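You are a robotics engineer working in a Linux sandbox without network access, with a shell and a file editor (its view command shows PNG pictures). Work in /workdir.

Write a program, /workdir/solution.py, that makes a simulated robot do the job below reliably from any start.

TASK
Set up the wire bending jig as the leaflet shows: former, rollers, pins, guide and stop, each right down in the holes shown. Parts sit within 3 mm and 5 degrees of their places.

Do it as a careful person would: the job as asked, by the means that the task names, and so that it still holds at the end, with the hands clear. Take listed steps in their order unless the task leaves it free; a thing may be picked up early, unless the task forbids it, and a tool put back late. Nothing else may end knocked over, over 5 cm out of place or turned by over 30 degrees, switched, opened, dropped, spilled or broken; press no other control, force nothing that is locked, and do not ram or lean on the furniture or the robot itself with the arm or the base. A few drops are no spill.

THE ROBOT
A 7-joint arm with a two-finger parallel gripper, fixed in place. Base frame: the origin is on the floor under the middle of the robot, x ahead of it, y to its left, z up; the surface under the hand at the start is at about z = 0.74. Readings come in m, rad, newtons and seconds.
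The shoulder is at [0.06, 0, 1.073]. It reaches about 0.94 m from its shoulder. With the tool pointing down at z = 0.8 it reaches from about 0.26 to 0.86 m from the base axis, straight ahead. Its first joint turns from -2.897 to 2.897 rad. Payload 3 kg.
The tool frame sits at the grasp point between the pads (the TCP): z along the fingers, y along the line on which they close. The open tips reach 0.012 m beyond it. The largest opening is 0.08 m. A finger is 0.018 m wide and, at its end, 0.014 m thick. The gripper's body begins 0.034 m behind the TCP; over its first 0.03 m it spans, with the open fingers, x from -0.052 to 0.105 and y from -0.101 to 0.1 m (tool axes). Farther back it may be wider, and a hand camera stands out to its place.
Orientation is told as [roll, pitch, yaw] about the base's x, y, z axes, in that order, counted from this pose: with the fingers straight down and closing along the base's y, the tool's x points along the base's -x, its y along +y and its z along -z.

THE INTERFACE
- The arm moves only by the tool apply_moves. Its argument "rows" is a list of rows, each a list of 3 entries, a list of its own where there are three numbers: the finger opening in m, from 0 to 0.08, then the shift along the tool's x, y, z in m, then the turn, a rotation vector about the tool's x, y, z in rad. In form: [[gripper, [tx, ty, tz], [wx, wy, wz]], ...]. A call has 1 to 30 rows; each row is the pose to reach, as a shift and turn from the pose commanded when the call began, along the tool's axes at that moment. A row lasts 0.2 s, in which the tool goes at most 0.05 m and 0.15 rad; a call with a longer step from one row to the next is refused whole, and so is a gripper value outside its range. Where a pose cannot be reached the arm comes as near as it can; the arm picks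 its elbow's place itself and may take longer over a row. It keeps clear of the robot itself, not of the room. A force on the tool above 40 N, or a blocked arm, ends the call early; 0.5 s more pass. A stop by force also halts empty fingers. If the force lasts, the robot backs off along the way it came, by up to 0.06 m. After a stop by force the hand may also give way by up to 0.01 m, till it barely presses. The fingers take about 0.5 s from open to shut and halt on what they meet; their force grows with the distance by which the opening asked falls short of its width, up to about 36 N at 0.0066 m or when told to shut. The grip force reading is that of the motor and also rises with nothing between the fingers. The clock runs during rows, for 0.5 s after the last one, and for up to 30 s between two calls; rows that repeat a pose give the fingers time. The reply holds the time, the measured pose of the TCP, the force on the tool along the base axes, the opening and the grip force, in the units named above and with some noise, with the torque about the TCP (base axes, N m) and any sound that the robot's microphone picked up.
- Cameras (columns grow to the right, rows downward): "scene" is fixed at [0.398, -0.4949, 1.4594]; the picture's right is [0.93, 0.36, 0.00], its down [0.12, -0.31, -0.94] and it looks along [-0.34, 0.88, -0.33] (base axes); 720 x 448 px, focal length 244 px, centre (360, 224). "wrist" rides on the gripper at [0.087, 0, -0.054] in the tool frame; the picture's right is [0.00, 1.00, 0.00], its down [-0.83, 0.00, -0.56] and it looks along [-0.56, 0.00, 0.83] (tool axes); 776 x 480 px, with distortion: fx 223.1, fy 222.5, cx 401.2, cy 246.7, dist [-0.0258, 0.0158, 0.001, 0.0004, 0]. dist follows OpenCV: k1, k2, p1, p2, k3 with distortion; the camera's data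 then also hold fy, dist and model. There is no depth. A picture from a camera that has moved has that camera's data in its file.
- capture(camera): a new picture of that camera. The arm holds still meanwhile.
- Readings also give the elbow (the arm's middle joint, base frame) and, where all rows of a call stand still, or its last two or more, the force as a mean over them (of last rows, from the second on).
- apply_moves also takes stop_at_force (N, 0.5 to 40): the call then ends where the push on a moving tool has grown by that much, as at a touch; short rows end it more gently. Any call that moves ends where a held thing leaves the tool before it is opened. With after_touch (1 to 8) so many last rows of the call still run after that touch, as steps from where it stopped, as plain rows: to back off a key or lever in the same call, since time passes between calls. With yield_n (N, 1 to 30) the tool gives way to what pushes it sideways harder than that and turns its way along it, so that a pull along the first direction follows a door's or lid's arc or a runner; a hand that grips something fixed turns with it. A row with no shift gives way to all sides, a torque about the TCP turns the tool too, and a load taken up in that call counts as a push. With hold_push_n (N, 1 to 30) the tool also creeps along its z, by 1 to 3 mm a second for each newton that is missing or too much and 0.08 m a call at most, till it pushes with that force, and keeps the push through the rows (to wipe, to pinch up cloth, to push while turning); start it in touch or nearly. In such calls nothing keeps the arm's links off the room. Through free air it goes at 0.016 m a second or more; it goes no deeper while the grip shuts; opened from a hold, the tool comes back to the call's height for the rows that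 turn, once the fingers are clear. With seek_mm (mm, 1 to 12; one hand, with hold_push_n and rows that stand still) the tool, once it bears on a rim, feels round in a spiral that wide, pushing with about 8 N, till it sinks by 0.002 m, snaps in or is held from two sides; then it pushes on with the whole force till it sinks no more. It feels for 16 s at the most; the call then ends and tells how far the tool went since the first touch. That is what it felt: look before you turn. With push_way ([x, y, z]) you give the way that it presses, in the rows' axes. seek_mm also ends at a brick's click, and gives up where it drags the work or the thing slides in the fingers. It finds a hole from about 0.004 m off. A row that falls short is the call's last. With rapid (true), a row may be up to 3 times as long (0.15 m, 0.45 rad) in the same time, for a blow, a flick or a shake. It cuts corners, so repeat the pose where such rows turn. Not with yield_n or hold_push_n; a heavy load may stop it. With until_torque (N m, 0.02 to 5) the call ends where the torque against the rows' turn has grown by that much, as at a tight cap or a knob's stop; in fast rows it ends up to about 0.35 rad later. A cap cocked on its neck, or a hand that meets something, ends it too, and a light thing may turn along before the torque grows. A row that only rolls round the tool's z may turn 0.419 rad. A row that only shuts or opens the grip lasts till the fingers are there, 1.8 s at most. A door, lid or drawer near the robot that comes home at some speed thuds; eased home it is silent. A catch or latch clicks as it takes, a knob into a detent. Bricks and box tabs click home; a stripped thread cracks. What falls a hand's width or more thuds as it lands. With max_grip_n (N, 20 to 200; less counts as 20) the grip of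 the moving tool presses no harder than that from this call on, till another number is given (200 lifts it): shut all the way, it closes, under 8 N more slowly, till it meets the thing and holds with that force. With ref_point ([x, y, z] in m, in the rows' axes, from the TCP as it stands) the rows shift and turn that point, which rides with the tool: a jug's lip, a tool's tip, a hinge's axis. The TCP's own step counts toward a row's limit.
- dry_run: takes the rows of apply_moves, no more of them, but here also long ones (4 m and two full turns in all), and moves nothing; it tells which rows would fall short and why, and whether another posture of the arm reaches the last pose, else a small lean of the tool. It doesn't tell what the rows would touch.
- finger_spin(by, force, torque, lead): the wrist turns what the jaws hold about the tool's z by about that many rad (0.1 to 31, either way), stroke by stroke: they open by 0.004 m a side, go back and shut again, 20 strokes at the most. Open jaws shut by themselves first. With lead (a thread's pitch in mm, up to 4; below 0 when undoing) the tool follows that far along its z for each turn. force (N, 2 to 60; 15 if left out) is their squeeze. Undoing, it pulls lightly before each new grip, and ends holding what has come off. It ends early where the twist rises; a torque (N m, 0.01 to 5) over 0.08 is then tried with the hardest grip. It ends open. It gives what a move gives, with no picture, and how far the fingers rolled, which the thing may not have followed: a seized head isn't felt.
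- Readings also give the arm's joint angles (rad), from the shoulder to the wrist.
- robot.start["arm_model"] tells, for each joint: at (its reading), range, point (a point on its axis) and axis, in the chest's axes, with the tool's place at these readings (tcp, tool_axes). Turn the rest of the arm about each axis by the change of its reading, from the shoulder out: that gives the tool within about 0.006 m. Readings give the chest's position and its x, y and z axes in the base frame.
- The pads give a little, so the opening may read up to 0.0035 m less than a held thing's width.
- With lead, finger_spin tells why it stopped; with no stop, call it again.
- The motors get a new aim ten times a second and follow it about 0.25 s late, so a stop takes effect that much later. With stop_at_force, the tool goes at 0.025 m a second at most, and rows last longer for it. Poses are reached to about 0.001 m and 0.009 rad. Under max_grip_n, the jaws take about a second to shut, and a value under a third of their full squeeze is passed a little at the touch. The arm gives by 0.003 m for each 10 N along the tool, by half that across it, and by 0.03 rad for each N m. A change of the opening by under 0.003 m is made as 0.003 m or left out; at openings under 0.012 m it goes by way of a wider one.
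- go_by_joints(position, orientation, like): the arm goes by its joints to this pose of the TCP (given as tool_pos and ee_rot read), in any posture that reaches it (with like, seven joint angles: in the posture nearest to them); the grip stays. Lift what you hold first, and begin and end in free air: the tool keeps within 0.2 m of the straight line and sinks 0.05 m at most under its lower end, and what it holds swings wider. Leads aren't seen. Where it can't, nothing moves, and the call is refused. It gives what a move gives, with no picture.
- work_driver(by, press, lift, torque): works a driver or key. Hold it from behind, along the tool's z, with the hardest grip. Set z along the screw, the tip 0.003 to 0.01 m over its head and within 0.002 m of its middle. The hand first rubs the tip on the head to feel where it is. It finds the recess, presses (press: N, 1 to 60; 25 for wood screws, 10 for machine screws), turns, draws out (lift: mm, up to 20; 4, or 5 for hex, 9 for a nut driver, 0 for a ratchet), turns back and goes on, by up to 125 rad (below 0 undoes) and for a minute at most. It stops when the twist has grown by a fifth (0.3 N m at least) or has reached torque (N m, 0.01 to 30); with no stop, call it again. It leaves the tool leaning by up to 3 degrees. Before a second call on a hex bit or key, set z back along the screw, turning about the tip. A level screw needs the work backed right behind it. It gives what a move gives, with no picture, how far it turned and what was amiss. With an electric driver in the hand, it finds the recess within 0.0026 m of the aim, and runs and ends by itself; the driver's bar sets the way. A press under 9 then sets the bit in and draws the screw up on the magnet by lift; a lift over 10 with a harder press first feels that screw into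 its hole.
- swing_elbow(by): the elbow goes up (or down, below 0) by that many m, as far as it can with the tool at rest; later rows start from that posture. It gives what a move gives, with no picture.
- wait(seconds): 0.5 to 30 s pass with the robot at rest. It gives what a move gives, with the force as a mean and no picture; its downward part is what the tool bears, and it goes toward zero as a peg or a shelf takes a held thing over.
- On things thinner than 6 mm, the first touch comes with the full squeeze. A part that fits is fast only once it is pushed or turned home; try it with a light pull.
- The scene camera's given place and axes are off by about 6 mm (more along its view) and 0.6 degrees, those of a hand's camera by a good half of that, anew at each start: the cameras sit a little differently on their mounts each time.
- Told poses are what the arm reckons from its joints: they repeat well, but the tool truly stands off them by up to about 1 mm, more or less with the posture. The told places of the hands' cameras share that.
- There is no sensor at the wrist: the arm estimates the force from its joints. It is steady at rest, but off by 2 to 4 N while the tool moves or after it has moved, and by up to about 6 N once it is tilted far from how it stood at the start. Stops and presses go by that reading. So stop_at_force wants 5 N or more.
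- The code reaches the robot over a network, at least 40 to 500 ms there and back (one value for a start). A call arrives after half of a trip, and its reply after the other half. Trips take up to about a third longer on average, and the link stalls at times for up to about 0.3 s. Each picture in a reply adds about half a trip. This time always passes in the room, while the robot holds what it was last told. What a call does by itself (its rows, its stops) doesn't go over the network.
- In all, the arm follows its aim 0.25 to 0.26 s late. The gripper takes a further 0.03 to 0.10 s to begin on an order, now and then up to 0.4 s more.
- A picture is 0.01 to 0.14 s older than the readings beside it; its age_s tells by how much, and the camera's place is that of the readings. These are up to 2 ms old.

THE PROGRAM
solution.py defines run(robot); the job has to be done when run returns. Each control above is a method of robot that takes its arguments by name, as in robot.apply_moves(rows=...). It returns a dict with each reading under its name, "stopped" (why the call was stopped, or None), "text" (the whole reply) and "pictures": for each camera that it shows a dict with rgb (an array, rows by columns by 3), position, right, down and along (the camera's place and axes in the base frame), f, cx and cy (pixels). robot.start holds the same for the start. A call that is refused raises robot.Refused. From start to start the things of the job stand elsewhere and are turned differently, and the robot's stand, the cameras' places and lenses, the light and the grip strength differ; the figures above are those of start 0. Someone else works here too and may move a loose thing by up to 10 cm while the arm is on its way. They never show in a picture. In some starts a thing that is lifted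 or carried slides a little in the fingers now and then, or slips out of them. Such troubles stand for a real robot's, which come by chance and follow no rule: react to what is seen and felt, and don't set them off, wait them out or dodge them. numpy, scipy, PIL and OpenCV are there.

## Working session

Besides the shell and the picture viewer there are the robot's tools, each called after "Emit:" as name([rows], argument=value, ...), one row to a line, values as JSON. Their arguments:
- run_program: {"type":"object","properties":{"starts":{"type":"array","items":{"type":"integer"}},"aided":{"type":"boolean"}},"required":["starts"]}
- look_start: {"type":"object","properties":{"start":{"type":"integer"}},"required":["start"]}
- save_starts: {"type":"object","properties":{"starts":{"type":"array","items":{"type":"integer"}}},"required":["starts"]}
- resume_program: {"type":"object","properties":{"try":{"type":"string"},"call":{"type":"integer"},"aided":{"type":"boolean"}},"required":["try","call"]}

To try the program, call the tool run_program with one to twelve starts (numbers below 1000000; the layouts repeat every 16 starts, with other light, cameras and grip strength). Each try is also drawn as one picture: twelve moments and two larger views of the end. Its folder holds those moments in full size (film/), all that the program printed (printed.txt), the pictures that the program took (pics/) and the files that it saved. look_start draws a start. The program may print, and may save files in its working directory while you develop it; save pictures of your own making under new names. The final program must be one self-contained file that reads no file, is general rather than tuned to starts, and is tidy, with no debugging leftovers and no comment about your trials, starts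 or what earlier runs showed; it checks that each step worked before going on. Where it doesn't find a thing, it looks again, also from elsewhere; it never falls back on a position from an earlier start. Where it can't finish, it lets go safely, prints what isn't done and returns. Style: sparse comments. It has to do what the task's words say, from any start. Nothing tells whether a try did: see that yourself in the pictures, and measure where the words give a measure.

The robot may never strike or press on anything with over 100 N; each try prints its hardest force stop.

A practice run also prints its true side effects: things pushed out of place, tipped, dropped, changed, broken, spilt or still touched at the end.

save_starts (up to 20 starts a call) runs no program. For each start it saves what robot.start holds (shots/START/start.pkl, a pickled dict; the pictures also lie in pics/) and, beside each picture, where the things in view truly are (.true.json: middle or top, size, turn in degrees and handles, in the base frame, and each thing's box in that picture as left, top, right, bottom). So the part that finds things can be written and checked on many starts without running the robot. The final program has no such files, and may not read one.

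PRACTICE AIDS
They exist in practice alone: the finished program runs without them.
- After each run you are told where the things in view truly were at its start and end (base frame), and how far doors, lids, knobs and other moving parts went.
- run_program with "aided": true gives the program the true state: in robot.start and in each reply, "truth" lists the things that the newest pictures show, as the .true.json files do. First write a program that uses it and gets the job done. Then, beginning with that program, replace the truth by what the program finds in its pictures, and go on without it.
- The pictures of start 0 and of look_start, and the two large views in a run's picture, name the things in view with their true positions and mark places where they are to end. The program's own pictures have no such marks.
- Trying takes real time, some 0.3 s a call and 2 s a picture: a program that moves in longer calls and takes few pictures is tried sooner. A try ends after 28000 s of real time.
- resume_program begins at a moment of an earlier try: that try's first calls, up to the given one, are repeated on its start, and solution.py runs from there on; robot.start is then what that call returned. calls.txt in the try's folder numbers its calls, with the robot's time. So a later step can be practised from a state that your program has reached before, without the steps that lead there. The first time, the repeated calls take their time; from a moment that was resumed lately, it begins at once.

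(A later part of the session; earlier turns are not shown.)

```bash
cd /workdir; cat dev/src/50_scene.py dev/src/60_arm.py
```

```text
# ---------------------------------------------------------------- the bench and what stands on it

RACK_SIZE = np.array([210, 90, 18]) * MM
TRAY_HEIGHT = 27 * MM
LEAFLET_LEAN = math.radians(30)
LEAFLET_LENGTH = 0.31
CELL = 3 * MM
WORK_AREA = [0.24, -0.9], [1.02, 0.9]


def shares(views, points, blockers=()):
    """For each material, the share of the views of a point that show it there, and how many views those are."""
    flat = points.reshape(-1, 3)
    counts = np.zeros((len(MATERIALS), len(flat)), np.float32)
    for view in views:
        eye = view.frame[:3, 3]
        steep = np.flatnonzero(np.hypot(*(flat - eye)[:, :2].T) < 2.5 * (eye[2] - flat[:, 2]))
        for box in blockers:
            steep = steep[~box.cuts(eye, flat[steep])]
        counts[view.lookup(view.labels, view.project(flat[steep])), steep] += 1
    counts = counts.reshape((-1,) + points.shape[:-1])
    seen = counts[1:].sum(0)
    return dict(zip(MATERIALS, counts / np.maximum(seen, 1))), seen


def patches(mask, least_area, opening=0):
    mask = cv2.morphologyEx(mask.astype(np.uint8), cv2.MORPH_OPEN, disc(opening))
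    count, labels, stats, _ = cv2.connectedComponentsWithStats(mask)
    return [labels == k for k in range(1, count) if stats[k, cv2.CC_STAT_AREA] * CELL ** 2 >= least_area]


def box_round(points, bottom, top, grow=0.0):
    middle, size, degrees = cv2.minAreaRect((points[:, :2] / MM).astype(np.float32))
    half = np.array(size) * MM / 2 + grow
    return box_between([*-half, bottom], [*half, top], pose(rot_z(math.radians(degrees)), [*np.array(middle) * MM, 0]))


def leaflet_on(grid, patch, level):
    """The slab that a leaflet fills, from the straight edge on which it stands toward the robot."""
    columns = np.flatnonzero(patch.any(0))
    edge = grid[patch.argmax(0)[columns], columns]
    pairs = np.random.default_rng(0).integers(len(edge), size=(200, 2))
    normals = unit(np.cross(edge[pairs[:, 0]] - edge[pairs[:, 1]], UP))
    near = np.abs(np.einsum("nij,nj->ni", edge - edge[pairs[:, :1]], normals)) < 1.5 * CELL
    edge = edge[near[(near.sum(1) * (np.abs(normals[:, 0]) > 0.6)).argmax()]]
    slope, offset = np.polyfit(edge[:, 1], edge[:, 0], 1)
    frame = pose(rot_z(-math.atan(slope)), [offset - CELL / 2, 0, level])
    along = moved(inverse(frame), edge)[:, 1]
    if np.ptp(along) < 0.1:
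        return None
    return box_between([0, along.min() - CELL, 0], [0.16, along.max() + CELL, LEAFLET_LENGTH],
                       frame @ pose(rot_y(LEAFLET_LEAN)))


class Scene:
    """What stands on the bench besides the parts, as boxes."""

    def __init__(self, plate, views):
        self.plate, self.views, self.level = plate, views, plate[2, 3] - PLATE_THICKNESS
        self.bench = box_between([0, -2, self.level - 0.5], [2, 2, self.level])
        self.grid = level_grid(*WORK_AREA, CELL, self.level + 3 * MM)
        self.share, seen = shares(views, self.grid)
        self.bare = (self.share["bench"] > 0.6) & (seen >= 2)
        self.covered = (self.share["bench"] < 0.15) & (seen >= 2)
        self.blocks = [box_mm([-126, -76, -21], [126, 76, 0], 0, plate)] + self.racks()
        self.trays = [box_round(self.grid[patch], self.level, self.level + TRAY_HEIGHT, CELL)
                      for patch in patches(self.covered & (self.share["red"] > 0.8), 0.008, 9)]
        self.covered &= ~self.blocks[0].lies_under(self.grid, 25 * MM)
        slabs = [leaflet_on(self.grid, patch, self.level)
                 for patch in patches(self.covered & (self.share["paper"] > 0.4), 0.008, 1)]
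        self.leaflets = [slab for slab in slabs if slab]
        self.blockers = self.blocks + self.leaflets
        for box in self.blockers + self.trays:
            self.covered &= ~box.holds(self.grid, 12 * MM)
        self.things = []

    def racks(self):
        """Rack-sized boxes laid over the wooden patches so that they cover no bench."""
        tops = level_grid(*WORK_AREA, CELL, self.level + RACK_SIZE[2])
        share, seen = shares(self.views, tops)
        worth = np.where(seen >= 3, share["wood"] - 5 * share["bench"], 0).astype(np.float32)
        face = level_grid(-RACK_SIZE / 2 + CELL / 2, RACK_SIZE / 2, CELL, 0).reshape(-1, 3)
        searches = [((0, math.pi / 2), level_grid([-0.07, -0.006], [0.071, 0.007], CELL, 0)),
                    (np.linspace(-0.04, 0.04, 9), level_grid([-0.003, -0.003], [0.0035, 0.0035], MM, 0))]

        def score(frame):
            return sample(worth, (moved(frame, face) - tops[0, 0])[:, 1::-1] / CELL).mean()

        found = []
        for patch in sorted(patches(worth > 0.5, 0.004, 2), key=np.sum, reverse=True):
            frame = box_round(tops[patch], self.level, self.level + RACK_SIZE[2]).frame
            for turns, slides in searches:
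                frame = max((frame @ pose(rot_z(turn)) @ pose(None, slide)
                             for turn in turns for slide in slides.reshape(-1, 3)), key=score)
            if score(frame) > 0.4:
                found.append(Box(frame, RACK_SIZE / 2 + [MM, MM, 0]))
                worth[found[-1].lies_under(tops)] = -5
        return found

    def find_things(self, parts):
        """Boxes over all other footprints, as high as the views show no bare bench through them."""
        left = self.covered.copy()
        for part in parts:
            away = np.linalg.norm(self.grid - part.centre, axis=-1) - part.kind.radius
            left &= (away > 15 * MM) & ((away > 70 * MM) | (self.share[part.kind.colour] < 0.2))
        heights = np.arange(0, 0.25, 5 * MM)
        open_bench = [cv2.erode((view.labels == MATERIALS.index("bench")).astype(np.uint8), disc(5))
                      for view in self.views]
        self.things = []
        for patch in patches(cv2.morphologyEx(left.astype(np.uint8), cv2.MORPH_CLOSE, disc(2)), 4e-4, 2):
            foot = self.grid[patch]
            if np.ptp(foot, axis=0).max() < 0.4:
                columns = foot[::max(1, len(foot) // 200), None] + heights[:, None] * UP
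                through = sum(view.lookup(mask, view.project(columns)) for view, mask in zip(self.views, open_bench))
                height = np.percentile((np.cumsum(through > 0, 1) == 0).sum(1), 95) * 5 * MM
                self.things.append(box_round(foot, self.level, self.level + height + 15 * MM, 2 * CELL))

    def floor(self, points):
        heights = np.full(points.shape[:-1], self.level)
        for box in self.blocks:
            heights[box.lies_under(points)] = box.top
        return heights


class Part:
    def __init__(self, kind, T, fit):
        self.kind, self.T, self.fit = kind, T, fit

    @property
    def centre(self):
        return moved(self.T, self.kind.middle)

    @property
    def boxes(self):
        return [box.placed(self.T) for box in self.kind.boxes]


def sightings(scene, views, kinds):
    """For each kind, the places where the views agree on its colour."""
    step = 4 * MM
    grid = level_grid(*WORK_AREA, step, scene.level)
    points = grid[:, :, None] + np.arange(6, 60, 8)[:, None] * MM * UP
    probe, _ = shares(views, points[::2, ::2, 1::2])
    tinted = (np.max([probe[kind.colour] for kind in kinds], (0, 3)) > 0.25).astype(np.uint8)
    tinted = cv2.dilate(cv2.resize(tinted, grid.shape[1::-1], interpolation=cv2.INTER_NEAREST), disc(3))
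    points = points[tinted > 0].reshape(-1, 3)
    for box in scene.blockers:
        points = points[~box.holds(points, 3 * MM)]
    share, seen = shares(views, points, scene.blockers)
    empty = share["bench"] + share["wood"] + share["paper"]
    for kind in kinds:
        good = (share[kind.colour] > 0.5) & (empty < 0.25) & (share[kind.colour] * seen > 1.9)
        for tray in scene.trays if kind is STOP else []:
            good &= ~tray.lies_under(points, 8 * MM)
        spots, weights = points[good], share[kind.colour][good] ** 4
        while len(spots):
            tree = cKDTree(spots)
            some = spots[::1 + len(spots) // 300]
            middle = some[np.argmax([weights[group].sum() for group in tree.query_ball_point(some, kind.radius)])]
            for _ in range(3):
                group = tree.query_ball_point(middle, kind.radius + step)
                middle = np.average(spots[group], 0, weights[group])
            if (spots[group, 2] - scene.floor(spots[group])).min() < 24 * MM:
                yield kind, middle
            rest = np.linalg.norm(spots - middle, axis=1) > kind.radius + 2 * step
            spots, weights = spots[rest], weights[rest]


def stands_alone(kind, centre, views):
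    """Whether the colour ends round that place, as it does not on a larger thing."""
    ring = np.column_stack([circle(1.3 * kind.radius + 3 * MM), np.zeros(32)])
    return np.mean([view.lookup(view.colour(kind.colour), view.project(centre + ring @ view.frame[:3, :3].T))
                    for view in views]) < 0.25 * 255


def find_parts(scene, views, kinds=KINDS):
    """All that may be a part, the likeliest first."""
    found = []
    for kind, centre in sightings(scene, views, kinds):
        near = best_views(views, centre, scene.blockers)
        if len(near) >= 2 and stands_alone(kind, centre, near):
            T, fit = locate(kind, centre, near, scene.blockers, scene, count=4)
            if fit > 0.6:
                found.append(Part(kind, T, fit))
    parts = []
    for part in sorted(found, key=lambda part: -part.fit):
        if all(np.linalg.norm(part.centre - other.centre) > (part.kind.radius if other.kind is part.kind else 10 * MM)
               for other in parts):
            parts.append(part)
    return parts


def best_views(views, point, blockers, count=4):
    """Near views of that point from sides that differ."""
    around = point + 12 * MM * np.vstack([np.eye(3), -np.eye(3)])
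    left = [view for view in views if view.shows(around).all() and unhidden(view, around, blockers).mean() > 0.6]
    chosen = []
    while left and len(chosen) < count:
        def worth(view):
            way = view.frame[:3, 3] - point
            novelty = min([np.linalg.norm(unit(way) - unit(other.frame[:3, 3] - point)) for other in chosen] + [0.6])
            return (novelty + 0.05) / np.linalg.norm(way) ** 1.5
        chosen.append(max(left, key=worth))
        left.remove(chosen[-1])
    return chosen


# ---------------------------------------------------------------- the arm

WIDEST = 0.08
JOINT_SPARE = np.array([0.1] * 6 + [0.3])
STRAIGHT_ELBOW = 0.5
FOREARM = [box_mm([-60, -110, -380], [60, 110, 60], 10)]


class Chain:
    """The arm's kinematics, for many postures at once."""

    def __init__(self, start):
        model = start["arm_model"]
        chest = pose(np.array(start["chest axes"], float).T, start["chest position"])
        self.at, self.points = np.array(model["at"], float), moved(chest, model["point"])
        self.axes = unit(np.array(model["axis"], float) @ chest[:3, :3].T)
        self.low, self.high = np.array(model["range"], float).T
        self.tool = chest @ pose(Rotation.from_matrix(np.array(model["tool_axes"]).T).as_matrix(), model["tcp"])

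    def forward(self, joints):
        """The tool's poses and each joint's point and axis."""
        T = np.tile(np.eye(4), (len(joints), 1, 1))
        points, axes = [], []
        for point, axis, angles in zip(self.points, self.axes, (joints - self.at).T):
            points.append(T[:, :3, :3] @ point + T[:, :3, 3])
            axes.append(T[:, :3, :3] @ axis)
            step = np.tile(np.eye(4), (len(joints), 1, 1))
            step[:, :3, :3] = rot(angles[:, None] * axis)
            step[:, :3, 3] = point - step[:, :3, :3] @ point
            T = T @ step
        return T @ self.tool, np.stack(points, 1), np.stack(axes, 1)

    def solve(self, targets, seed=None, rounds=40):
        """Postures with the elbow up that reach the poses, and whether they do."""
        targets = np.reshape(targets, (-1, 4, 4))
        joints = np.zeros((len(targets), 7)) + ([0, 0.5, 0, 1.8, 0, 0.85, 0] if seed is None else seed)
        if seed is None:
            joints[:, 0] = np.arctan2(targets[:, 1, 3], targets[:, 0, 3])
            rest = Rotation.from_matrix(self.forward(joints)[0][:, :3, :3].transpose(0, 2, 1) @ targets[:, :3, :3])
            middle = (self.low[6] + self.high[6]) / 2
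            twist = 2 * np.arctan2(*rest.as_quat()[:, 2:].T)
            joints[:, 6] = (twist - middle + math.pi) % (2 * math.pi) - math.pi + middle
        low, high = self.low + JOINT_SPARE, self.high - JOINT_SPARE
        low[3] = STRAIGHT_ELBOW
        for _ in range(rounds):
            joints = np.clip(joints, low, high)
            tools, points, axes = self.forward(joints)
            miss = np.hstack([targets[:, :3, 3] - tools[:, :3, 3],
                              0.3 * rotvec(targets[:, :3, :3] @ tools[:, :3, :3].transpose(0, 2, 1))])
            reached = np.linalg.norm(miss, axis=1) < 0.5 * MM
            if reached.all():
                break
            pull = np.concatenate([np.cross(axes, tools[:, None, :3, 3] - points), 0.3 * axes], -1)
            drift = (pull @ miss[..., None])[..., 0]
            pull *= ~((joints <= low) & (drift < 0) | (joints >= high) & (drift > 0))[..., None]
            damping = (2e-5 + 0.3 * (miss ** 2).sum(1))[:, None, None] * np.eye(6)
            joints = joints + (pull @ np.linalg.solve(pull.transpose(0, 2, 1) @ pull + damping, miss[..., None]))[..., 0]
        return np.clip(joints, low, high), reached & (np.abs(joints[:, 2]) < 1.5)

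    def wrists(self, joints):
        """Frames at the sixth joint, with z along the forearm and y along that joint's axis."""
        _, points, axes = self.forward(joints)
        frames = np.tile(np.eye(4), (len(joints), 1, 1))
        frames[:, :3] = np.stack([np.cross(axes[:, 5], axes[:, 4]), axes[:, 5], axes[:, 4], points[:, 5]], -1)
        return frames


def tool_of(reading):
    return pose(Rotation.from_euler("xyz", reading["ee_rot"]).as_matrix() @ TOOL_DOWN, reading["tool_pos"])


def line(A, B, step=30 * MM, turn=0.11):
    """The poses after A on the straight way to B."""
    distance, angle = apart(A, B)
    count = max(1, math.ceil(max(distance / step, angle / turn)))
    return [between(A, B, k / count) for k in range(1, count + 1)]


class Arm:
    """Moves the arm and keeps track of the pose that it was last told."""

    def __init__(self, robot):
        self.robot, self.chain = robot, Chain(robot.start)
        self.reading = robot.start
        self.aim, self.opening = self.tool, float(np.clip(self.width, 0, WIDEST))
        self.mount = Mount(inverse(self.tool) @ camera_frame(robot.start["pictures"]["wrist"]))

    @property
    def tool(self):
        return tool_of(self.reading)

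    @property
    def width(self):
        return self.reading["grip_width"]

    @property
    def joints(self):
        return np.array(self.reading["joint angles"], float)

    def rows(self, poses):
        steps = [inverse(self.aim) @ T for T in poses]
        return [[self.opening, step[:3, 3].tolist(), rotvec(step[:3, :3]).tolist()] for step in steps]

    def follow(self, poses, opening=None, **options):
        """Goes through the poses. Gives the reason if the arm stopped on the way, else None."""
        if opening is not None:
            self.opening = float(min(opening, WIDEST))
        for first in range(0, len(poses), 30):
            batch = poses[first:first + 30]
            self.reading = self.robot.apply_moves(rows=self.rows(batch), **options)
            self.aim = batch[-1]
            distance, angle = apart(self.aim, self.tool)
            if angle > 0.03:
                self.aim = self.tool
            elif distance > 3 * MM or self.reading["stopped"]:
                self.aim = pose(self.aim[:3, :3], self.tool[:3, 3])
            if self.reading["stopped"] or distance > 6 * MM or angle > 0.06:
                return self.reading["stopped"] or "the arm fell short"
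        return None

    def go(self, T, step=30 * MM, **options):
        return self.follow(line(self.aim, T, step) + [T], **options)

    def shift(self, by, step=10 * MM, **options):
        return self.go(shifted(self.aim, by), step, **options)

    def trim(self, T):
        """Makes up for what the tool lags behind its aim, so that it stands at T."""
        tool = self.tool
        return self.go(pose(T[:3, :3] @ tool[:3, :3].T @ self.aim[:3, :3], self.aim[:3, 3] + T[:3, 3] - tool[:3, 3]), 5 * MM)

    def grip(self, opening):
        return self.follow([self.aim] * 4, opening)

    def reaches(self, poses):
        some = [poses[k] for k in np.unique(np.linspace(0, len(poses) - 1, 30).round().astype(int))]
        return "every row is in reach" in self.robot.dry_run(rows=self.rows(some))["text"]

    def look(self):
        return View(self.robot.capture(camera="wrist")["pictures"]["wrist"], self.mount, self.width)
```

```bash
cd /workdir; cat dev/src/70_plan.py dev/data.py dev/t16.py dev/run_collect.py
```

```text
# ---------------------------------------------------------------- planning grips and ways

BACK_OFF = 40 * MM
PAD_MIDDLE = 3 * MM
REGRIP_COST = 1.2
ALL_ROUND = range(0, 360, 15)

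# Where the pads take a part (mm, degrees): x, height, the height they must stay above, turns, width, cost.
BLOCK_HANDLES = [(0, 18, 0, [0], 19.2, 0), (0, 18, 0, [90], 43.4, 0.05),
                 (12.5, 18, 0, [0], 19.2, 0.4), (-12.5, 18, 0, [0], 19.2, 0.4)]
HANDLES = {FORMER: [(0, 24, 12.6, ALL_ROUND, 21.6, 0), (5, 8, 0, [0, 180], 64.6, 0.5), (-4.3, 8, 0, [90, 270], 52.3, 0.8)],
           ROLLER: [(0, 10, 0, [0], 30.6, 0), (0, 25, 14.4, [0], 15.7, 0.1)],
           PIN: [(0, 17, 0, [0], 14.6, 0), (0, 25, 0, [0], 14.6, 0.1)],
           GUIDE: BLOCK_HANDLES, STOP: BLOCK_HANDLES}
BLOCK_RESTS = [rot_x(math.pi / 2), rot_y(math.pi / 2)]
RESTS = {FORMER: [rot_y(math.pi / 2)], ROLLER: [rot_y(math.radians(72))], PIN: [rot_y(math.pi / 2)],
         GUIDE: BLOCK_RESTS, STOP: BLOCK_RESTS}


def backed(tools, distance):
    return tools @ pose(None, [0, 0, -distance])


def hand_boxes(opening):
    return finger_boxes(min(opening, WIDEST)) + HAND_BODY


@functools.lru_cache(None)
def grips_of(kind):
    """Poses of the tool in the part's frame, the widths that they span and their costs."""
    frames, widths, costs = [], [], []
    for x, height, floor, turns, width, cost in HANDLES[kind]:
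        some, offs = [], []
        for turn, pitch, off in itertools.product(np.radians(turns), np.radians(np.arange(-90, 91, 7.5)), (0, 3, 6)):
            if off == 0 or abs(pitch) > 0.3:
                z = max(height, floor + 2.5 + 9 * (abs(math.cos(pitch)) + abs(math.sin(pitch))))
                pads = pose(rot_z(turn), [x * MM, 0, z * MM]) @ pose(rot_y(pitch) @ TOOL_DOWN, [np.sign(pitch) * off * MM, 0, 0])
                some.append(backed(pads, PAD_MIDDLE))
                offs.append(off)
        clear = slack(some, hand_boxes((width + 10) * MM), kind.boxes) > 0
        frames += [frame for frame, good in zip(some, clear) if good]
        widths += [width * MM] * clear.sum()
        costs += list(cost + 0.012 * np.array(offs)[clear] ** 2)
    return np.array(frames), np.array(widths), np.array(costs)


def lean_cost(tools):
    lean = np.arccos(np.clip(-tools[..., 2, 2], -1, 1))
    slope = np.abs(tools[..., 2, 1])
    return np.where((lean < 1.4) & (slope < 0.55), 0.5 * lean ** 2 + 0.1 * lean + 2 * slope, np.inf)


class Transfer:
    """One way to take a part and set it down. goal is the part's pose then; seats tells whether in holes."""

    def __init__(self, cost, pick, width, play, goal, seats):
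        self.cost, self.pick, self.width, self.play, self.goal, self.seats = cost, pick, width, play, goal, seats


class Planner:
    def __init__(self, chain, scene, others):
        self.chain, self.scene, self.others = chain, scene, others
        self.obstacles = ([scene.bench] + scene.blockers + scene.trays + scene.things
                          + [box for part in others for box in part.boxes])

    def postures(self, tools, seed=None):
        """The postures for the poses and what they cost: infinite where out of reach or not clear."""
        joints, reached = self.chain.solve(tools, seed)
        room = slack(self.chain.wrists(joints), FOREARM, self.obstacles)
        cost = (0.8 * ramp(joints[:, 3], 0.95, 0.5) + 0.3 * np.abs(joints[:, 2]) + 0.3 * ramp(room, AMPLE, 0)
                + 0.03 * np.abs(joints[:, 6]))
        return joints, np.where(reached & (room > 0), cost, np.inf)

    def rate(self, tools, openings):
        """What it costs to come to these poses and to leave them along the fingers."""
        cost = lean_cost(tools)
        for opening in np.unique(openings):
            k = np.flatnonzero((openings == opening) & np.isfinite(cost))
            for distance, weight in ((0, 0.3), (BACK_OFF / 2, 0.3), (BACK_OFF, 0)):
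                room = slack(backed(tools[k], distance), hand_boxes(opening), self.obstacles)
                cost[k] += np.where(room >= 0, weight * ramp(room, AMPLE, 0) ** 2, np.inf)
                k = k[room >= 0]
        k = np.flatnonzero(np.isfinite(cost))
        if len(k):
            joints, posture = self.postures(tools[k])
            cost[k] += posture
            for near in (backed(tools[k], BACK_OFF), pose(None, BACK_OFF * UP) @ tools[k]):
                cost[k[~self.chain.solve(near, joints, 12)[1]]] = np.inf
        return cost

    def cheapest(self, goals, frames, openings, costs, count):
        """The best pairs of a goal and a grip as (cost, goal, grip)."""
        tools = goals[:, None] @ frames[None]
        bounds = lean_cost(tools) + costs
        order = np.argsort(bounds, axis=None)[:np.isfinite(bounds).sum()]
        best = []
        for first in range(0, len(order), 400):
            goal, grip = np.unravel_index(order[first:first + 400], bounds.shape)
            if len(best) == count and best[-1][0] < bounds[goal[0], grip[0]]:
                break
            rated = zip(self.rate(tools[goal, grip], openings[grip]) + costs[goal, grip], goal, grip)
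            best = sorted(best + [entry for entry in rated if np.isfinite(entry[0])])[:count]
        return best

    def vacant(self, kind, goals, spare):
        boxes = [box for part in self.others for box in part.boxes] + self.scene.things + self.scene.leaflets
        return np.array(goals)[slack(goals, kind.boxes, boxes) > spare]

    def spare_holes(self, kind):
        """Free seats along the plate's rim, where a part can be stood up and taken anew."""
        goals = []
        for hole, turn in itertools.product(HOLES, range(0, 360, 360 if kind.symmetry == "round" else 90)):
            T = pose(rot_z(math.radians(turn)), hole) @ pose(None, -kind.pegs[0])
            pegs = moved(T, kind.pegs)
            on_plate = (np.abs(pegs[:, :2]) < [4.5 * PITCH, 2.5 * PITCH]).all()
            if on_plate and (np.abs(T[:2, 3]) > [3.2 * PITCH, 1.2 * PITCH]).any():
                goals.append(self.scene.plate @ T)
        return self.vacant(kind, goals, 0.9 * AMPLE)

    def spare_bench(self, kind):
        """Poses in which the part lies still on open bench."""
        grid = self.scene.grid
        free = self.scene.bare.copy()
        for part in self.others:
            free &= np.linalg.norm(grid - part.centre, axis=-1) > part.kind.radius
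        room = np.minimum(ndimage.distance_transform_edt(np.pad(free, 1))[1:-1, 1:-1] * CELL, 0.11)
        worth = room - 0.2 * np.abs(np.hypot(grid[..., 0], grid[..., 1]) - 0.55)
        worth -= 0.05 * np.linalg.norm(grid - self.scene.plate[:3, 3] - [0, 0.15, 0], axis=-1)
        goals = []
        for _ in range(2):
            spot = grid.reshape(-1, 3)[worth.argmax()]
            worth[np.linalg.norm(grid - spot, axis=-1) < 0.1] = -1
            for rest, turn in itertools.product(RESTS[kind], range(0, 360, 30)):
                R = rot_z(math.radians(turn)) @ rest
                place = spot - R @ kind.middle
                goals.append(pose(R, [*place[:2], self.scene.level - (kind.corners @ R.T)[:, 2].min()]))
        return self.vacant(kind, goals, 0.9 * AMPLE)

    def set_downs(self, kind, places, extra, frames, openings, costs, count):
        """The best ways to leave the part at one of the places, as (cost, its pose, grip)."""
        goals = np.array([kind.alike(place) for place in places]).reshape(-1, 4, 4)
        extra = np.repeat(extra, len(goals) // max(len(places), 1))
        return [(cost, goals[goal], grip)
                for cost, goal, grip in self.cheapest(goals, frames, openings, costs + extra[:, None], count)]

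    def transfers(self, kind, T, seat, depth=2, count=6):
        """Ways to bring the part to its seat, or else a step nearer, the best first."""
        frames, widths, costs = grips_of(kind)
        if kind.symmetry == "round":
            T = pose(rot_z(math.atan2(T[1, 2], T[0, 2])) @ rot_y(tilt_of(T)), T[:3, 3])
        poses = np.array(kind.alike(T))
        picks = np.full((len(poses), len(frames)), np.inf)
        plays = np.zeros_like(picks)
        for play, extra in ((12 * MM, 0), (7 * MM, 0.6)):
            which, grip = np.nonzero(np.isinf(picks))
            picks[which, grip] = self.rate(poses[which] @ frames[grip], widths[grip] + play) + costs[grip] + extra
            plays[which, grip] = play
        which, costs = picks.argmin(0), picks.min(0)

        def ways(places, extra, seats, count):
            found = self.set_downs(kind, places, extra, frames, widths + 8 * MM, costs, count)
            return [Transfer(cost, poses[which[k]] @ frames[k], widths[k], plays[which[k], k], goal, seats)
                    for cost, goal, k in found]

        options = ways([seat], [0.0], True, count)
        if not options or options[0].cost > REGRIP_COST + costs.min():
            holes = self.spare_holes(kind)
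            options += ways(holes, np.full(len(holes), REGRIP_COST), True, count)
        if depth > 1 and np.isfinite(costs).any() and (not options or min(way.cost for way in options) > 3 * REGRIP_COST):
            rests = self.spare_bench(kind)
            after = np.array([min([way.cost for way in self.transfers(kind, rest, seat, depth - 1, 1)] + [np.inf])
                              for rest in rests])
            options += ways(rests, after + REGRIP_COST, False, count)
        return sorted(options, key=lambda way: way.cost)

    def route(self, start, joints, goal, boxes):
        """Poses from start to goal along which the boxes on the tool, and the forearm, keep clear."""
        ends = np.array([joints, self.chain.solve(goal, rounds=80)[0][0]])
        need = min(0.7 * AMPLE, *slack([start, goal], boxes, self.obstacles)) - 0.5 * MM
        a, b = start[:3, 3], goal[:3, 3]
        ways = [([a, b], 0, 1)]
        for rise, retreat in itertools.product((0, 0.04, 0.09, 0.16, 0.24), (0, 0.06, 0.14, 0.24)):
            height = max(a[2], b[2]) + rise
            vias = [np.array([*(end[:2] - unit(end[:2]) * min(retreat, max(np.linalg.norm(end[:2]) - 0.45, 0))), height])
                    for end in (a, b)]
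            ways.append(([a, *vias, b], 1, 2))
        best, most = None, -np.inf
        for corners, first, last in sorted(ways, key=lambda way: np.linalg.norm(np.diff(way[0], axis=0), axis=1).sum()):
            places, shares_turned = [a], [0.0]
            for k, (here, there) in enumerate(zip(corners, corners[1:])):
                turns = np.abs(ends[1] - ends[0]).max() + apart(start, goal)[1] if k == first else 0
                steps = math.ceil(max(np.linalg.norm(there - here) / (15 * MM), turns / 0.09, 1))
                places += list(np.linspace(here, there, steps + 1)[1:])
                shares_turned += list(np.linspace(k > first, k >= first, steps + 1)[1:])
            share = np.array(shares_turned)[:, None]
            seeds = ends[0] + share * (ends[1] - ends[0])
            tools = self.chain.forward(seeds)[0]
            errors = [rotvec(T[:3, :3] @ tool[:3, :3].T) for T, tool in ((start, tools[0]), (goal, tools[-1]))]
            tools[:, :3, :3] = rot((1 - share) * errors[0] + share * errors[1]) @ tools[:, :3, :3]
            tools[:, :3, 3] = places
            room = slack(tools, boxes, self.obstacles).min()
            if room > most and np.isfinite(self.postures(tools[2:], seeds[2:])[1]).all():
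                best, most = list(tools[1:]), room
                if room >= need:
                    break
        return best if most >= min(need, 0) else None
import sys,time,pickle,glob; sys.path.insert(0,'/workdir/dev')
from sol import *
np.set_printoptions(precision=4,suppress=True,linewidth=170)
def tool_of(o): return pose(Rotation.from_euler('xyz',o['ee_rot']).as_matrix()@TOOL_DOWN,o['tool_pos'])
import os
def load(s,cal=True):
    D=pickle.load(open(glob.glob(f'/workdir/runs/00[678]_start{s}/log.pkl')[0],'rb')); L=D['log']
    Ts=[inverse(tool_of(l['o']))@camera_frame(l['c']) for l in L]
    told=pose(Rotation.from_matrix([T[:3,:3] for T in Ts]).mean().as_matrix(),np.mean([T[:3,3] for T in Ts],0))
    m=Mount(told); D['mount']=m
    D['views']={}
    for l in L: D['views'].setdefault(l['tag'],[]).append(View(l['c'],m,0.08))
    f=f'/workdir/dev/cache_{s}.pkl'
    if cal:
        if os.path.exists(f): P,e=pickle.load(open(f,'rb')); m.settle(e)
        else:
            P,n=find_plate(D['views']['cal'][0]); P=calibrate(D['views']['cal'],P,m); pickle.dump((P,m.error),open(f,'wb'))
        D['plate']=P; learn_colours(D['views']['cal'],P,m)
    return D

COL=dict(orange=(0,128,255),brass=(0,230,230),green=(0,200,0),blue=(255,80,0),red=(0,0,255),wood=(40,60,120),bench=(120,150,170),paper=(255,255,255))
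def labelimg(v):
    o=np.zeros(v.rgb.shape,np.float32)
    for k,c in COL.items(): o+=v.colour(k)[...,None]/255*np.array(c)
    o[v.free==0]*=0.3
    return o.clip(0,255).astype(np.uint8)
def grid(ims,cols):
    ims=list(ims)
    h=max(i.shape[0] for i in ims); w=max(i.shape[1] for i in ims)
    ims=[cv2.copyMakeBorder(np.ascontiguousarray(i),0,h-i.shape[0],0,w-i.shape[1],0) for i in ims]
    while len(ims)%cols: ims.append(ims[0]*0)
    return np.vstack([np.hstack(ims[i:i+cols]) for i in range(0,len(ims),cols)])
KN={'bow former':FORMER,'brass roller':ROLLER,'bending pin':PIN,'wire guide':GUIDE,'stop block':STOP}
def overlay(kind,T,v,S=4,half=48,blockers=()):
    c=v.project(moved(T,kind.middle)); lo=np.rint(c-half).astype(int)
    M=np.float32([[S,0,-lo[0]*S],[0,S,-lo[1]*S]])
    im=cv2.warpAffine(v.rgb[...,::-1],M,(2*half*S,2*half*S),flags=cv2.INTER_CUBIC)
    im=(255*(im/255.)**0.7).astype(np.uint8)
    for piece,_,uv in outlines(kind,T,v):
        cv2.polylines(im,[np.rint((uv-lo)*S*16).astype(np.int32)],True,(255,255,255) if piece.colour!='steel' else (255,255,0),1,cv2.LINE_AA,4)
    return im
def bbox_centre(kind,T): return moved(T,(kind.corners.min(0)+kind.corners.max(0))/2)
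from data import *
poses=pickle.load(open('dev/poses.pkl','rb'))
def lean(T): return '%2.0f(%+.0f)'%(np.degrees(math.acos(-T[2,2].clip(-1,1))),np.degrees(math.atan2(-T[1,2],-T[0,2])))
for s in map(int,sys.argv[1:]):
    D=load(s); vs=D['views']['survey']+D['views']['cal']; sc=Scene(D['plate'],vs); ch=Chain(D['start'])
    parts=[Part(KN[t['name']],poses[s,k],1) for k,t in enumerate(D['parts'])]
    if s==31: parts[0].T=pose(None,np.array(D['parts'][0]['centre'])-[0,0,0.0085])
    sc.find_things(parts); done=[]; print('==',s)
    for kind in KINDS:
        for place in kind.places:
            p=[p for p in parts if p.kind is kind and p not in done][0]; seat=D['plate']@place
            pl=Planner(ch,sc,[q for q in parts if q is not p]); o=[]
            for n in range(4):
                t0=time.time(); W=pl.transfers(kind,p.T,seat)
                if not W: o.append('NONE'); break
                w=W[0]; Tn=p.T if kind.symmetry!='round' else None
                direct=np.linalg.norm(w.goal[:3,3]-seat[:3,3])<1e-4
                o.append('t%.0f c%.2f w%.0f+%.0f lean%s -> %s %.1fs'%(np.degrees(tilt_of(p.T)),w.cost,w.width*1000,w.play*1000,lean(w.pick),'seat' if direct else ('hole%s'%np.round(moved(inverse(D['plate']),w.goal[:3,3])[:2]*1000) if w.seats else 'bench%s'%np.round(w.goal[:2,3],2)),time.time()-t0))
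                p.T=w.goal
                if direct: break
            done.append(p)
            if len(o)>1 or o==['NONE'] or w.cost>0.9: print('  ',kind.name,' | '.join(o))

import pickle
def tool_of(o): return pose(Rotation.from_euler('xyz',o['ee_rot']).as_matrix()@TOOL_DOWN,o['tool_pos'])
class A0:
    def __init__(s,r): s.r=r; s.T=tool_of(r.start); s.g=0.08
    def go(s,T,g=None,hold=0,step=0.045,**kw):
        g=s.g if g is None else g
        d,a=apart(s.T,T); n=max(1,math.ceil(max(d/step,a/0.13))); rows=[]
        for k in range(1,n+1):
            D=inverse(s.T)@between(s.T,T,k/n); rows.append([g,list(D[:3,3]),list(rotvec(D[:3,:3]))])
        rows+=[rows[-1]]*hold
        if len(rows)>30:
            s.go(between(s.T,T,0.5),g,step=step,**kw); return s.go(T,g,hold,step,**kw)
        o=s.r.apply_moves(rows=rows,**kw); s.T=T; s.g=g; s.o=o
        if o['stopped']: print('STOP',o['stopped']); s.T=tool_of(o)
        return o
def down(yaw,pitch=0): return rot_z(yaw)@rot_y(pitch)@TOOL_DOWN
def aim(T,dist,yaw,pitch,up=0.35):
    R=down(yaw,pitch); a=rot_y(up)@np.array([-0.562,0,0.827])
    return pose(R,np.array(T)-R@(np.array([0.087,0,-0.0555])+dist*a))
```

```bash
cd /workdir; cat dev/r1.py dev/r2.py dev/r3.py dev/t17.py dev/t11.py; ls v | head -100; ls runs
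```

```text
def run(robot):
    a=A0(robot); log=[]; truth={}
    def shot(T,tag):
        o=a.go(T,hold=1)
        r=robot.capture(camera='wrist'); c=r['pictures']['wrist']
        for t in r['truth'] if isinstance(r['truth'],list) else r['truth']['things']: truth[(t['name'],tuple(t['centre']))]=t
        log.append(dict(o={k:v for k,v in o.items() if k not in('pictures','truth')},c=c,tag=tag))
        return c
    c=robot.start['pictures']['wrist']; m=Mount(inverse(tool_of(robot.start))@camera_frame(c))
    P,n=find_plate(View(c,m,0.08))
    if n<30:
        c=shot(pose(down(0),[0.5,-0.05,1.0]),'find'); P,n=find_plate(View(c,m,0.08))
    C=P[:3,3]
    for x,dys in ((0.45,(0.7,0.45,0.2,-0.1)),(0.68,(-0.1,0.15,0.35,0.55,0.72))):
        for dy in dys:
            p=np.array([x,C[1]+dy]); r=np.linalg.norm(p); p=p*min(1,0.78/r)
            shot(pose(down(0),[*p,1.0]),'survey')
    a.go(pose(down(0),[0.55,C[1]+0.17,1.02]))
    shot(pose(down(0,-0.6),[C[0]+0.03,C[1]+0.15,0.96]),'leaflet')
    for d,y,p in [(0.2,0,-0.25),(0.19,0,0.35),(0.2,1.5,0),(0.2,-1.5,0)]:
        shot(aim(C,d,y,p),'cal')
    parts=[t for t in truth.values() if t['name'] in('bow former','brass roller','bending pin','wire guide','stop block')]
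    parts.sort(key=lambda t:t['centre'][1])
    for k,t in enumerate(parts):
        for y in ((-1.1,0,1.1) if k%2==0 else (1.1,0,-1.1)):
            T=aim(t['centre'],0.15,y,0,up=0.15)
            T[0,3]=min(T[0,3],C[0]+0.11); r=np.linalg.norm(T[:2,3]); T[:2,3]*=min(1,0.82/r)
            if T[1,3]>C[1]+0.55: T[0,3]=min(T[0,3],C[0]+0.03)
            shot(T,k)
    pickle.dump(dict(log=log,parts=parts,truth=truth,start=robot.start),open('log.pkl','wb'))
np.set_printoptions(precision=4,suppress=True,linewidth=170)
class Floor:
    def __init__(s,l): s.level=l
    def __call__(s,p): return np.full(len(p),s.level)
def run(robot):
    a=A0(robot); log=[]
    c=robot.start['pictures']['wrist']; m=Mount(inverse(tool_of(robot.start))@camera_frame(c))
    def shot(T=None,tag=''):
        if T is not None: a.go(T,hold=1)
        c=robot.capture(camera='wrist')['pictures']['wrist']; log.append((tag,c,a.o['grip_width'],tool_of(a.o)))
        return View(c,m,a.o['grip_width'])
    def show(tag,o): print(tag,o['t'],o['tool_pos'],o['ee_rot'],o['ft_force'],o['torque'],o['grip_width'],o['grasp_force'],o['stopped'],[k for k in o if 'sound' in k or 'hear' in k])
    P,n=find_plate(View(c,m,0.08)); C=P[:3,3]
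    vs=[shot(aim(C,d,y,p)) for d,y,p in [(0.2,0,-0.25),(0.19,0,0.35),(0.2,1.5,0),(0.2,-1.5,0)]]
    P=calibrate(vs,P,m); learn_colours(vs,P,m); print(P[:3,3],m.error)
    fl=Floor(P[2,3]-PLATE_THICKNESS)
    for u,v in ((0.0125,-0.0125),):
        X=moved(P,[u,v,0.012+0.008]); a.go(pose(down(0),X+[0,0,0.05]),g=0.012); show('pre',a.go(pose(down(0),X),hold=2))
        for k in range(6):
            o=a.go(shifted(a.T,[0,0,-0.002]),hold=3); show('z %.4f'%(a.T[2,3]-0.012-P[2,3]),o)
        a.go(pose(down(0),X+[0,0,0.1]),g=0.08)
    things=robot.start['truth']
    for kind,name,k,offs in ((FORMER,'bow former',0,[(0,0),(0.0015,0),(0,0.0025)]),(PIN,'bending pin',0,[(0,0),(0.001,0),(0.002,0),(0,0.003),(0.004,0)]),(STOP,'stop block',0,[(0,0),(0.002,0)])):
        t=[t for t in things if t['name']==name][k]; cen=np.array(t['centre'])
        a.go(pose(down(0),[a.T[0,3],a.T[1,3],0.9]))
        vs=[shot(aim(cen,0.15,y,0,0.15)) for y in (-0.9,0.9,0)]
        T,f=locate(kind,cen,vs,[],fl); print(name,T[:3,3],f,np.degrees(tilt_of(T)))
        T=pose(turn_onto(T[:3,2],UP)@T[:3,:3],T[:3,3])
        goal=P@kind.places[0]
        if kind is STOP:
            yaw=math.atan2(T[1,0],T[0,0]); yaw=(yaw+math.pi/2)%math.pi-math.pi/2
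        else: yaw=0
        G=pose(down(yaw),moved(T,[0,0,kind.top-0.007]))
        a.go(shifted(G,[0,0,0.04]),g=0.045); shot(None,'pre'); show('down',a.go(G,step=0.01,stop_at_force=6))
        show('close',a.go(G,g=0.0,hold=3)); shot(None,'closed')
        show('lift',a.go(shifted(G,[0,0,0.06]),step=0.015,hold=1)); v=shot(None,'lifted')
        H=inverse(G)@T
        T2,ag=refine(kind,v.tool@H,[v],[]); print('in hand',ag,(inverse(v.tool)@T2)[:3,3]-H[:3,3],rotvec((inverse(v.tool)@T2)[:3,:3]@H[:3,:3].T))
        goal=kind.nearest_alike(goal,pose(down(0))@H)
        for off in offs:
            Q=shifted(goal@inverse(H),[*off,0])
            a.go(shifted(Q,[0,0,0.06])); show('hover',a.go(shifted(Q,[0,0,0.017]),step=0.015,hold=1)); v=shot(None,'hover')
            T2,ag=refine(kind,v.tool@H,[v],[]); print('  in hand',ag,(inverse(v.tool)@T2)[:3,3]-H[:3,3],rotvec((inverse(v.tool)@T2)[:3,:3]@H[:3,:3].T))
            o=a.go(shifted(Q,[0,0,-0.006]),step=0.0015,stop_at_force=8); show('insert %s'%(off,),o); print('   depth',(a.T[:3,3]-Q[:3,3])*1000)
            if off is offs[0]: print(o['text'])
            shot(None,'in')
            if off is not offs[-1]: a.go(shifted(a.T,[0,0,0.03]),step=0.005)
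        show('open',a.go(a.T,g=0.04,hold=2)); a.go(shifted(a.T,[0,0,0.06]),g=0.04,step=0.015); a.go(a.T,g=0.08)
        vs=[shot(aim(goal[:3,3],0.15,y,0,0.15),'check') for y in (-0.9,0.9)]
        T2,ag=refine(kind,goal,vs,[]); print('placed',ag,(T2[:3,3]-goal[:3,3])*1000,np.degrees(tilt_of(T2)))
    pickle.dump(dict(log=log,P=P,m=m),open('log.pkl','wb')) if False else pickle.dump(dict(log=log,P=P,err=m.error,told=m.told,grey=m.grey,bench=m.bench),open('log.pkl','wb'))
np.set_printoptions(precision=3,suppress=True,linewidth=170)
def run(robot):
    a=Arm(robot)
    a.go(pose(TOOL_DOWN,[0.55,0.33,0.95]))
    P=np.array([0.839,0.437,0.781]); az=math.atan2(P[1],P[0]-0.06)
    def G(p,back,spin=0,up=0):
        R=rot_z(az)@rot_y(-math.radians(p))@TOOL_DOWN@rot_z(spin); return pose(R,P-back*R[:,2]+[0,0,up])
    for p,b,sp in ((30,0.003,0),(35,0.003,0),(40,0.003,0),(48,0.003,0),(48,-0.003,0),(48,0.003,-2.9),(40,0.003,1.5),(35,0.008,0)):
        T=G(p,b,sp); pre=G(p,b+0.05,sp,0.03)
        r=robot.dry_run(rows=a.rows(line(a.aim,pre,0.1,0.3)+[T])); j,ok=a.chain.solve(T,rounds=80)
        print(p,b,sp,ok,j[0],'|',r['text'],list(r))
    P=np.array([0.06,0,1.073])+0.937*np.array([math.cos(az)*0.98,math.sin(az)*0.98,-0.199]); print(P)
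    for p,b,sp in ((58,0.003,0),(45,0.003,0)):
        s=a.go(G(p,0.06,sp)); print(s,a.joints,apart(a.tool,a.aim))
        T=G(p,b,sp); s=a.go(T,0.004,stop_at_force=8); print(s,a.joints,apart(a.tool,T),a.reading['ft_force'],a.reading['text'][:300])
        a.trim(T); print(apart(a.tool,T))
        a.go(G(p,0.06,sp))
    a.go(pose(TOOL_DOWN,[0.55,0.2,0.95])); print(a.joints)
    for p in (-0.5,-0.8,-1.0,-1.2,-0.8,-0.5,0):
        T=pose(rot_y(p)@TOOL_DOWN,[0.58,0.1,0.87]); s=a.go(T); print(p,s,a.joints,a.chain.solve(T),a.reading['t'],a.reading['ft_force'])
    for p in (-0.8,-1.25,0,0.8,1.25,0):
        T=pose(rot_x(p)@TOOL_DOWN@rot_z(-1.57),[0.5,0.0,0.9]); s=a.go(T); print(p,s,a.joints,a.chain.solve(T),a.reading['t'],a.reading['ft_force'])
from data import *
poses=pickle.load(open('dev/poses.pkl','rb'))
s,k=int(sys.argv[1]),int(sys.argv[2])
D=load(s); vs=D['views']['survey']+D['views']['cal']; sc=Scene(D['plate'],vs); ch=Chain(D['start'])
parts=[Part(KN[t['name']],poses[s,j],1) for j,t in enumerate(D['parts'])]; sc.find_things(parts); p=parts[k]; kind=p.kind
pl=Planner(ch,sc,[q for q in parts if q is not p])
frames,widths,costs=grips_of(kind); print(len(frames),p.T[:3,3],[moved(b.frame,-b.half*[1,-1,1]) for b in sc.leaflets])
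res=[]
for T in kind.alike(p.T):
    tools=T@frames; j,ok=ch.solve(tools,rounds=80); ok&=np.isfinite(lean_cost(tools))
    for i in np.flatnonzero(ok):
        B=hand_boxes(widths[i]+0.007); r=[slack(tools[i],[b],pl.obstacles)[0] for b in B]; w=np.argmin(r)
        o=np.argmin([slack(tools[i],[B[w]],[ob])[0] for ob in pl.obstacles])
        res.append((min(r)*1000,w,o,slack(ch.wrists(j[i:i+1]),FOREARM,pl.obstacles)[0]*1000,np.degrees(math.acos(-tools[i,2,2])),np.degrees(math.atan2(tools[i,1,2],tools[i,0,2])),widths[i]*1000,costs[i],*j[i]))
np.set_printoptions(precision=2)
print(np.array(sorted(res,reverse=True)[:12]))
j=np.array(sorted(res,reverse=True)[0][-7:])[None]; W=ch.wrists(j); print(W[0])
for ob in pl.obstacles:
    r=slack(W,FOREARM,[ob])[0]
    if r<0.01: print(r,ob.frame[:3,3],ob.half)
from data import *
def show(b,C): return '%s h%s top%.3f yaw%.0f'%(np.round(b.frame[:2,3]-C[:2],3),np.round(b.half[:2],3),b.top-C[2]+0.0205,np.degrees(math.atan2(b.frame[1,0],b.frame[0,0])))
for s in map(int,sys.argv[1:]):
    D=load(s); C=D['plate'][:3,3]
    vs=D['views']['survey']+D['views']['cal']
    t0=time.time(); sc=Scene(D['plate'],vs); t1=time.time(); F=find_parts(sc,vs); t2=time.time()
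    sc.find_things([p for k in KINDS for p in [p for p in F if p.kind is k][:len(k.places)]])
    print('==',s,'%.1f %.1f'%(t1-t0,t2-t1),len(sc.blocks),len(sc.leaflets),len(sc.trays),len(sc.things),[np.round(np.sort(b.half[:2])*1000).tolist() for b in sc.blocks[1:]],[show(b,C) for b in sc.things if -0.15<b.frame[1,3]-C[1]<0.75],[round(b.top-sc.level,3) for b in sc.things if np.linalg.norm(b.frame[:2,3]-C[:2]-[0.03,-0.2])<0.04])
    o=[]
    for p in F:
        kind,T,f=p.kind,p.T,p.fit
        d,t=min(((np.linalg.norm(p.centre-t['centre']),t) for t in D['parts'] if KN[t['name']] is kind),key=lambda e:e[0])
        ag=refine(kind,T,best_views(vs,p.centre,sc.blockers),sc.blockers,(3,))[1]
        if f<0.85 or d>0.03: o.append('%s %.2f/%.2f(%s)'%(kind.name,f,ag,'d%.0f t%.0f/%d'%(np.linalg.norm(bbox_centre(kind,T)-t['centre'])*1000,np.degrees(tilt_of(T)),t['tilt']) if d<0.03 else 'FALSE %s'%np.round(p.centre-C,2)))
    print('  ',len(F),', '.join(o))
a.png
b.png
scene0.png
scene1.png
scene2.png
scene3.png
wrist0.png
wrist1.png
wrist2.png
wrist3.png
002_start2
003_start2
004_start2
005_start2
006_start16
006_start17
007_start19
007_start20
007_start21
007_start22
007_start23
007_start24
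007_start25
008_start18
008_start26
008_start27
008_start28
008_start29
008_start30
008_start31
009_start15
010_start0
```

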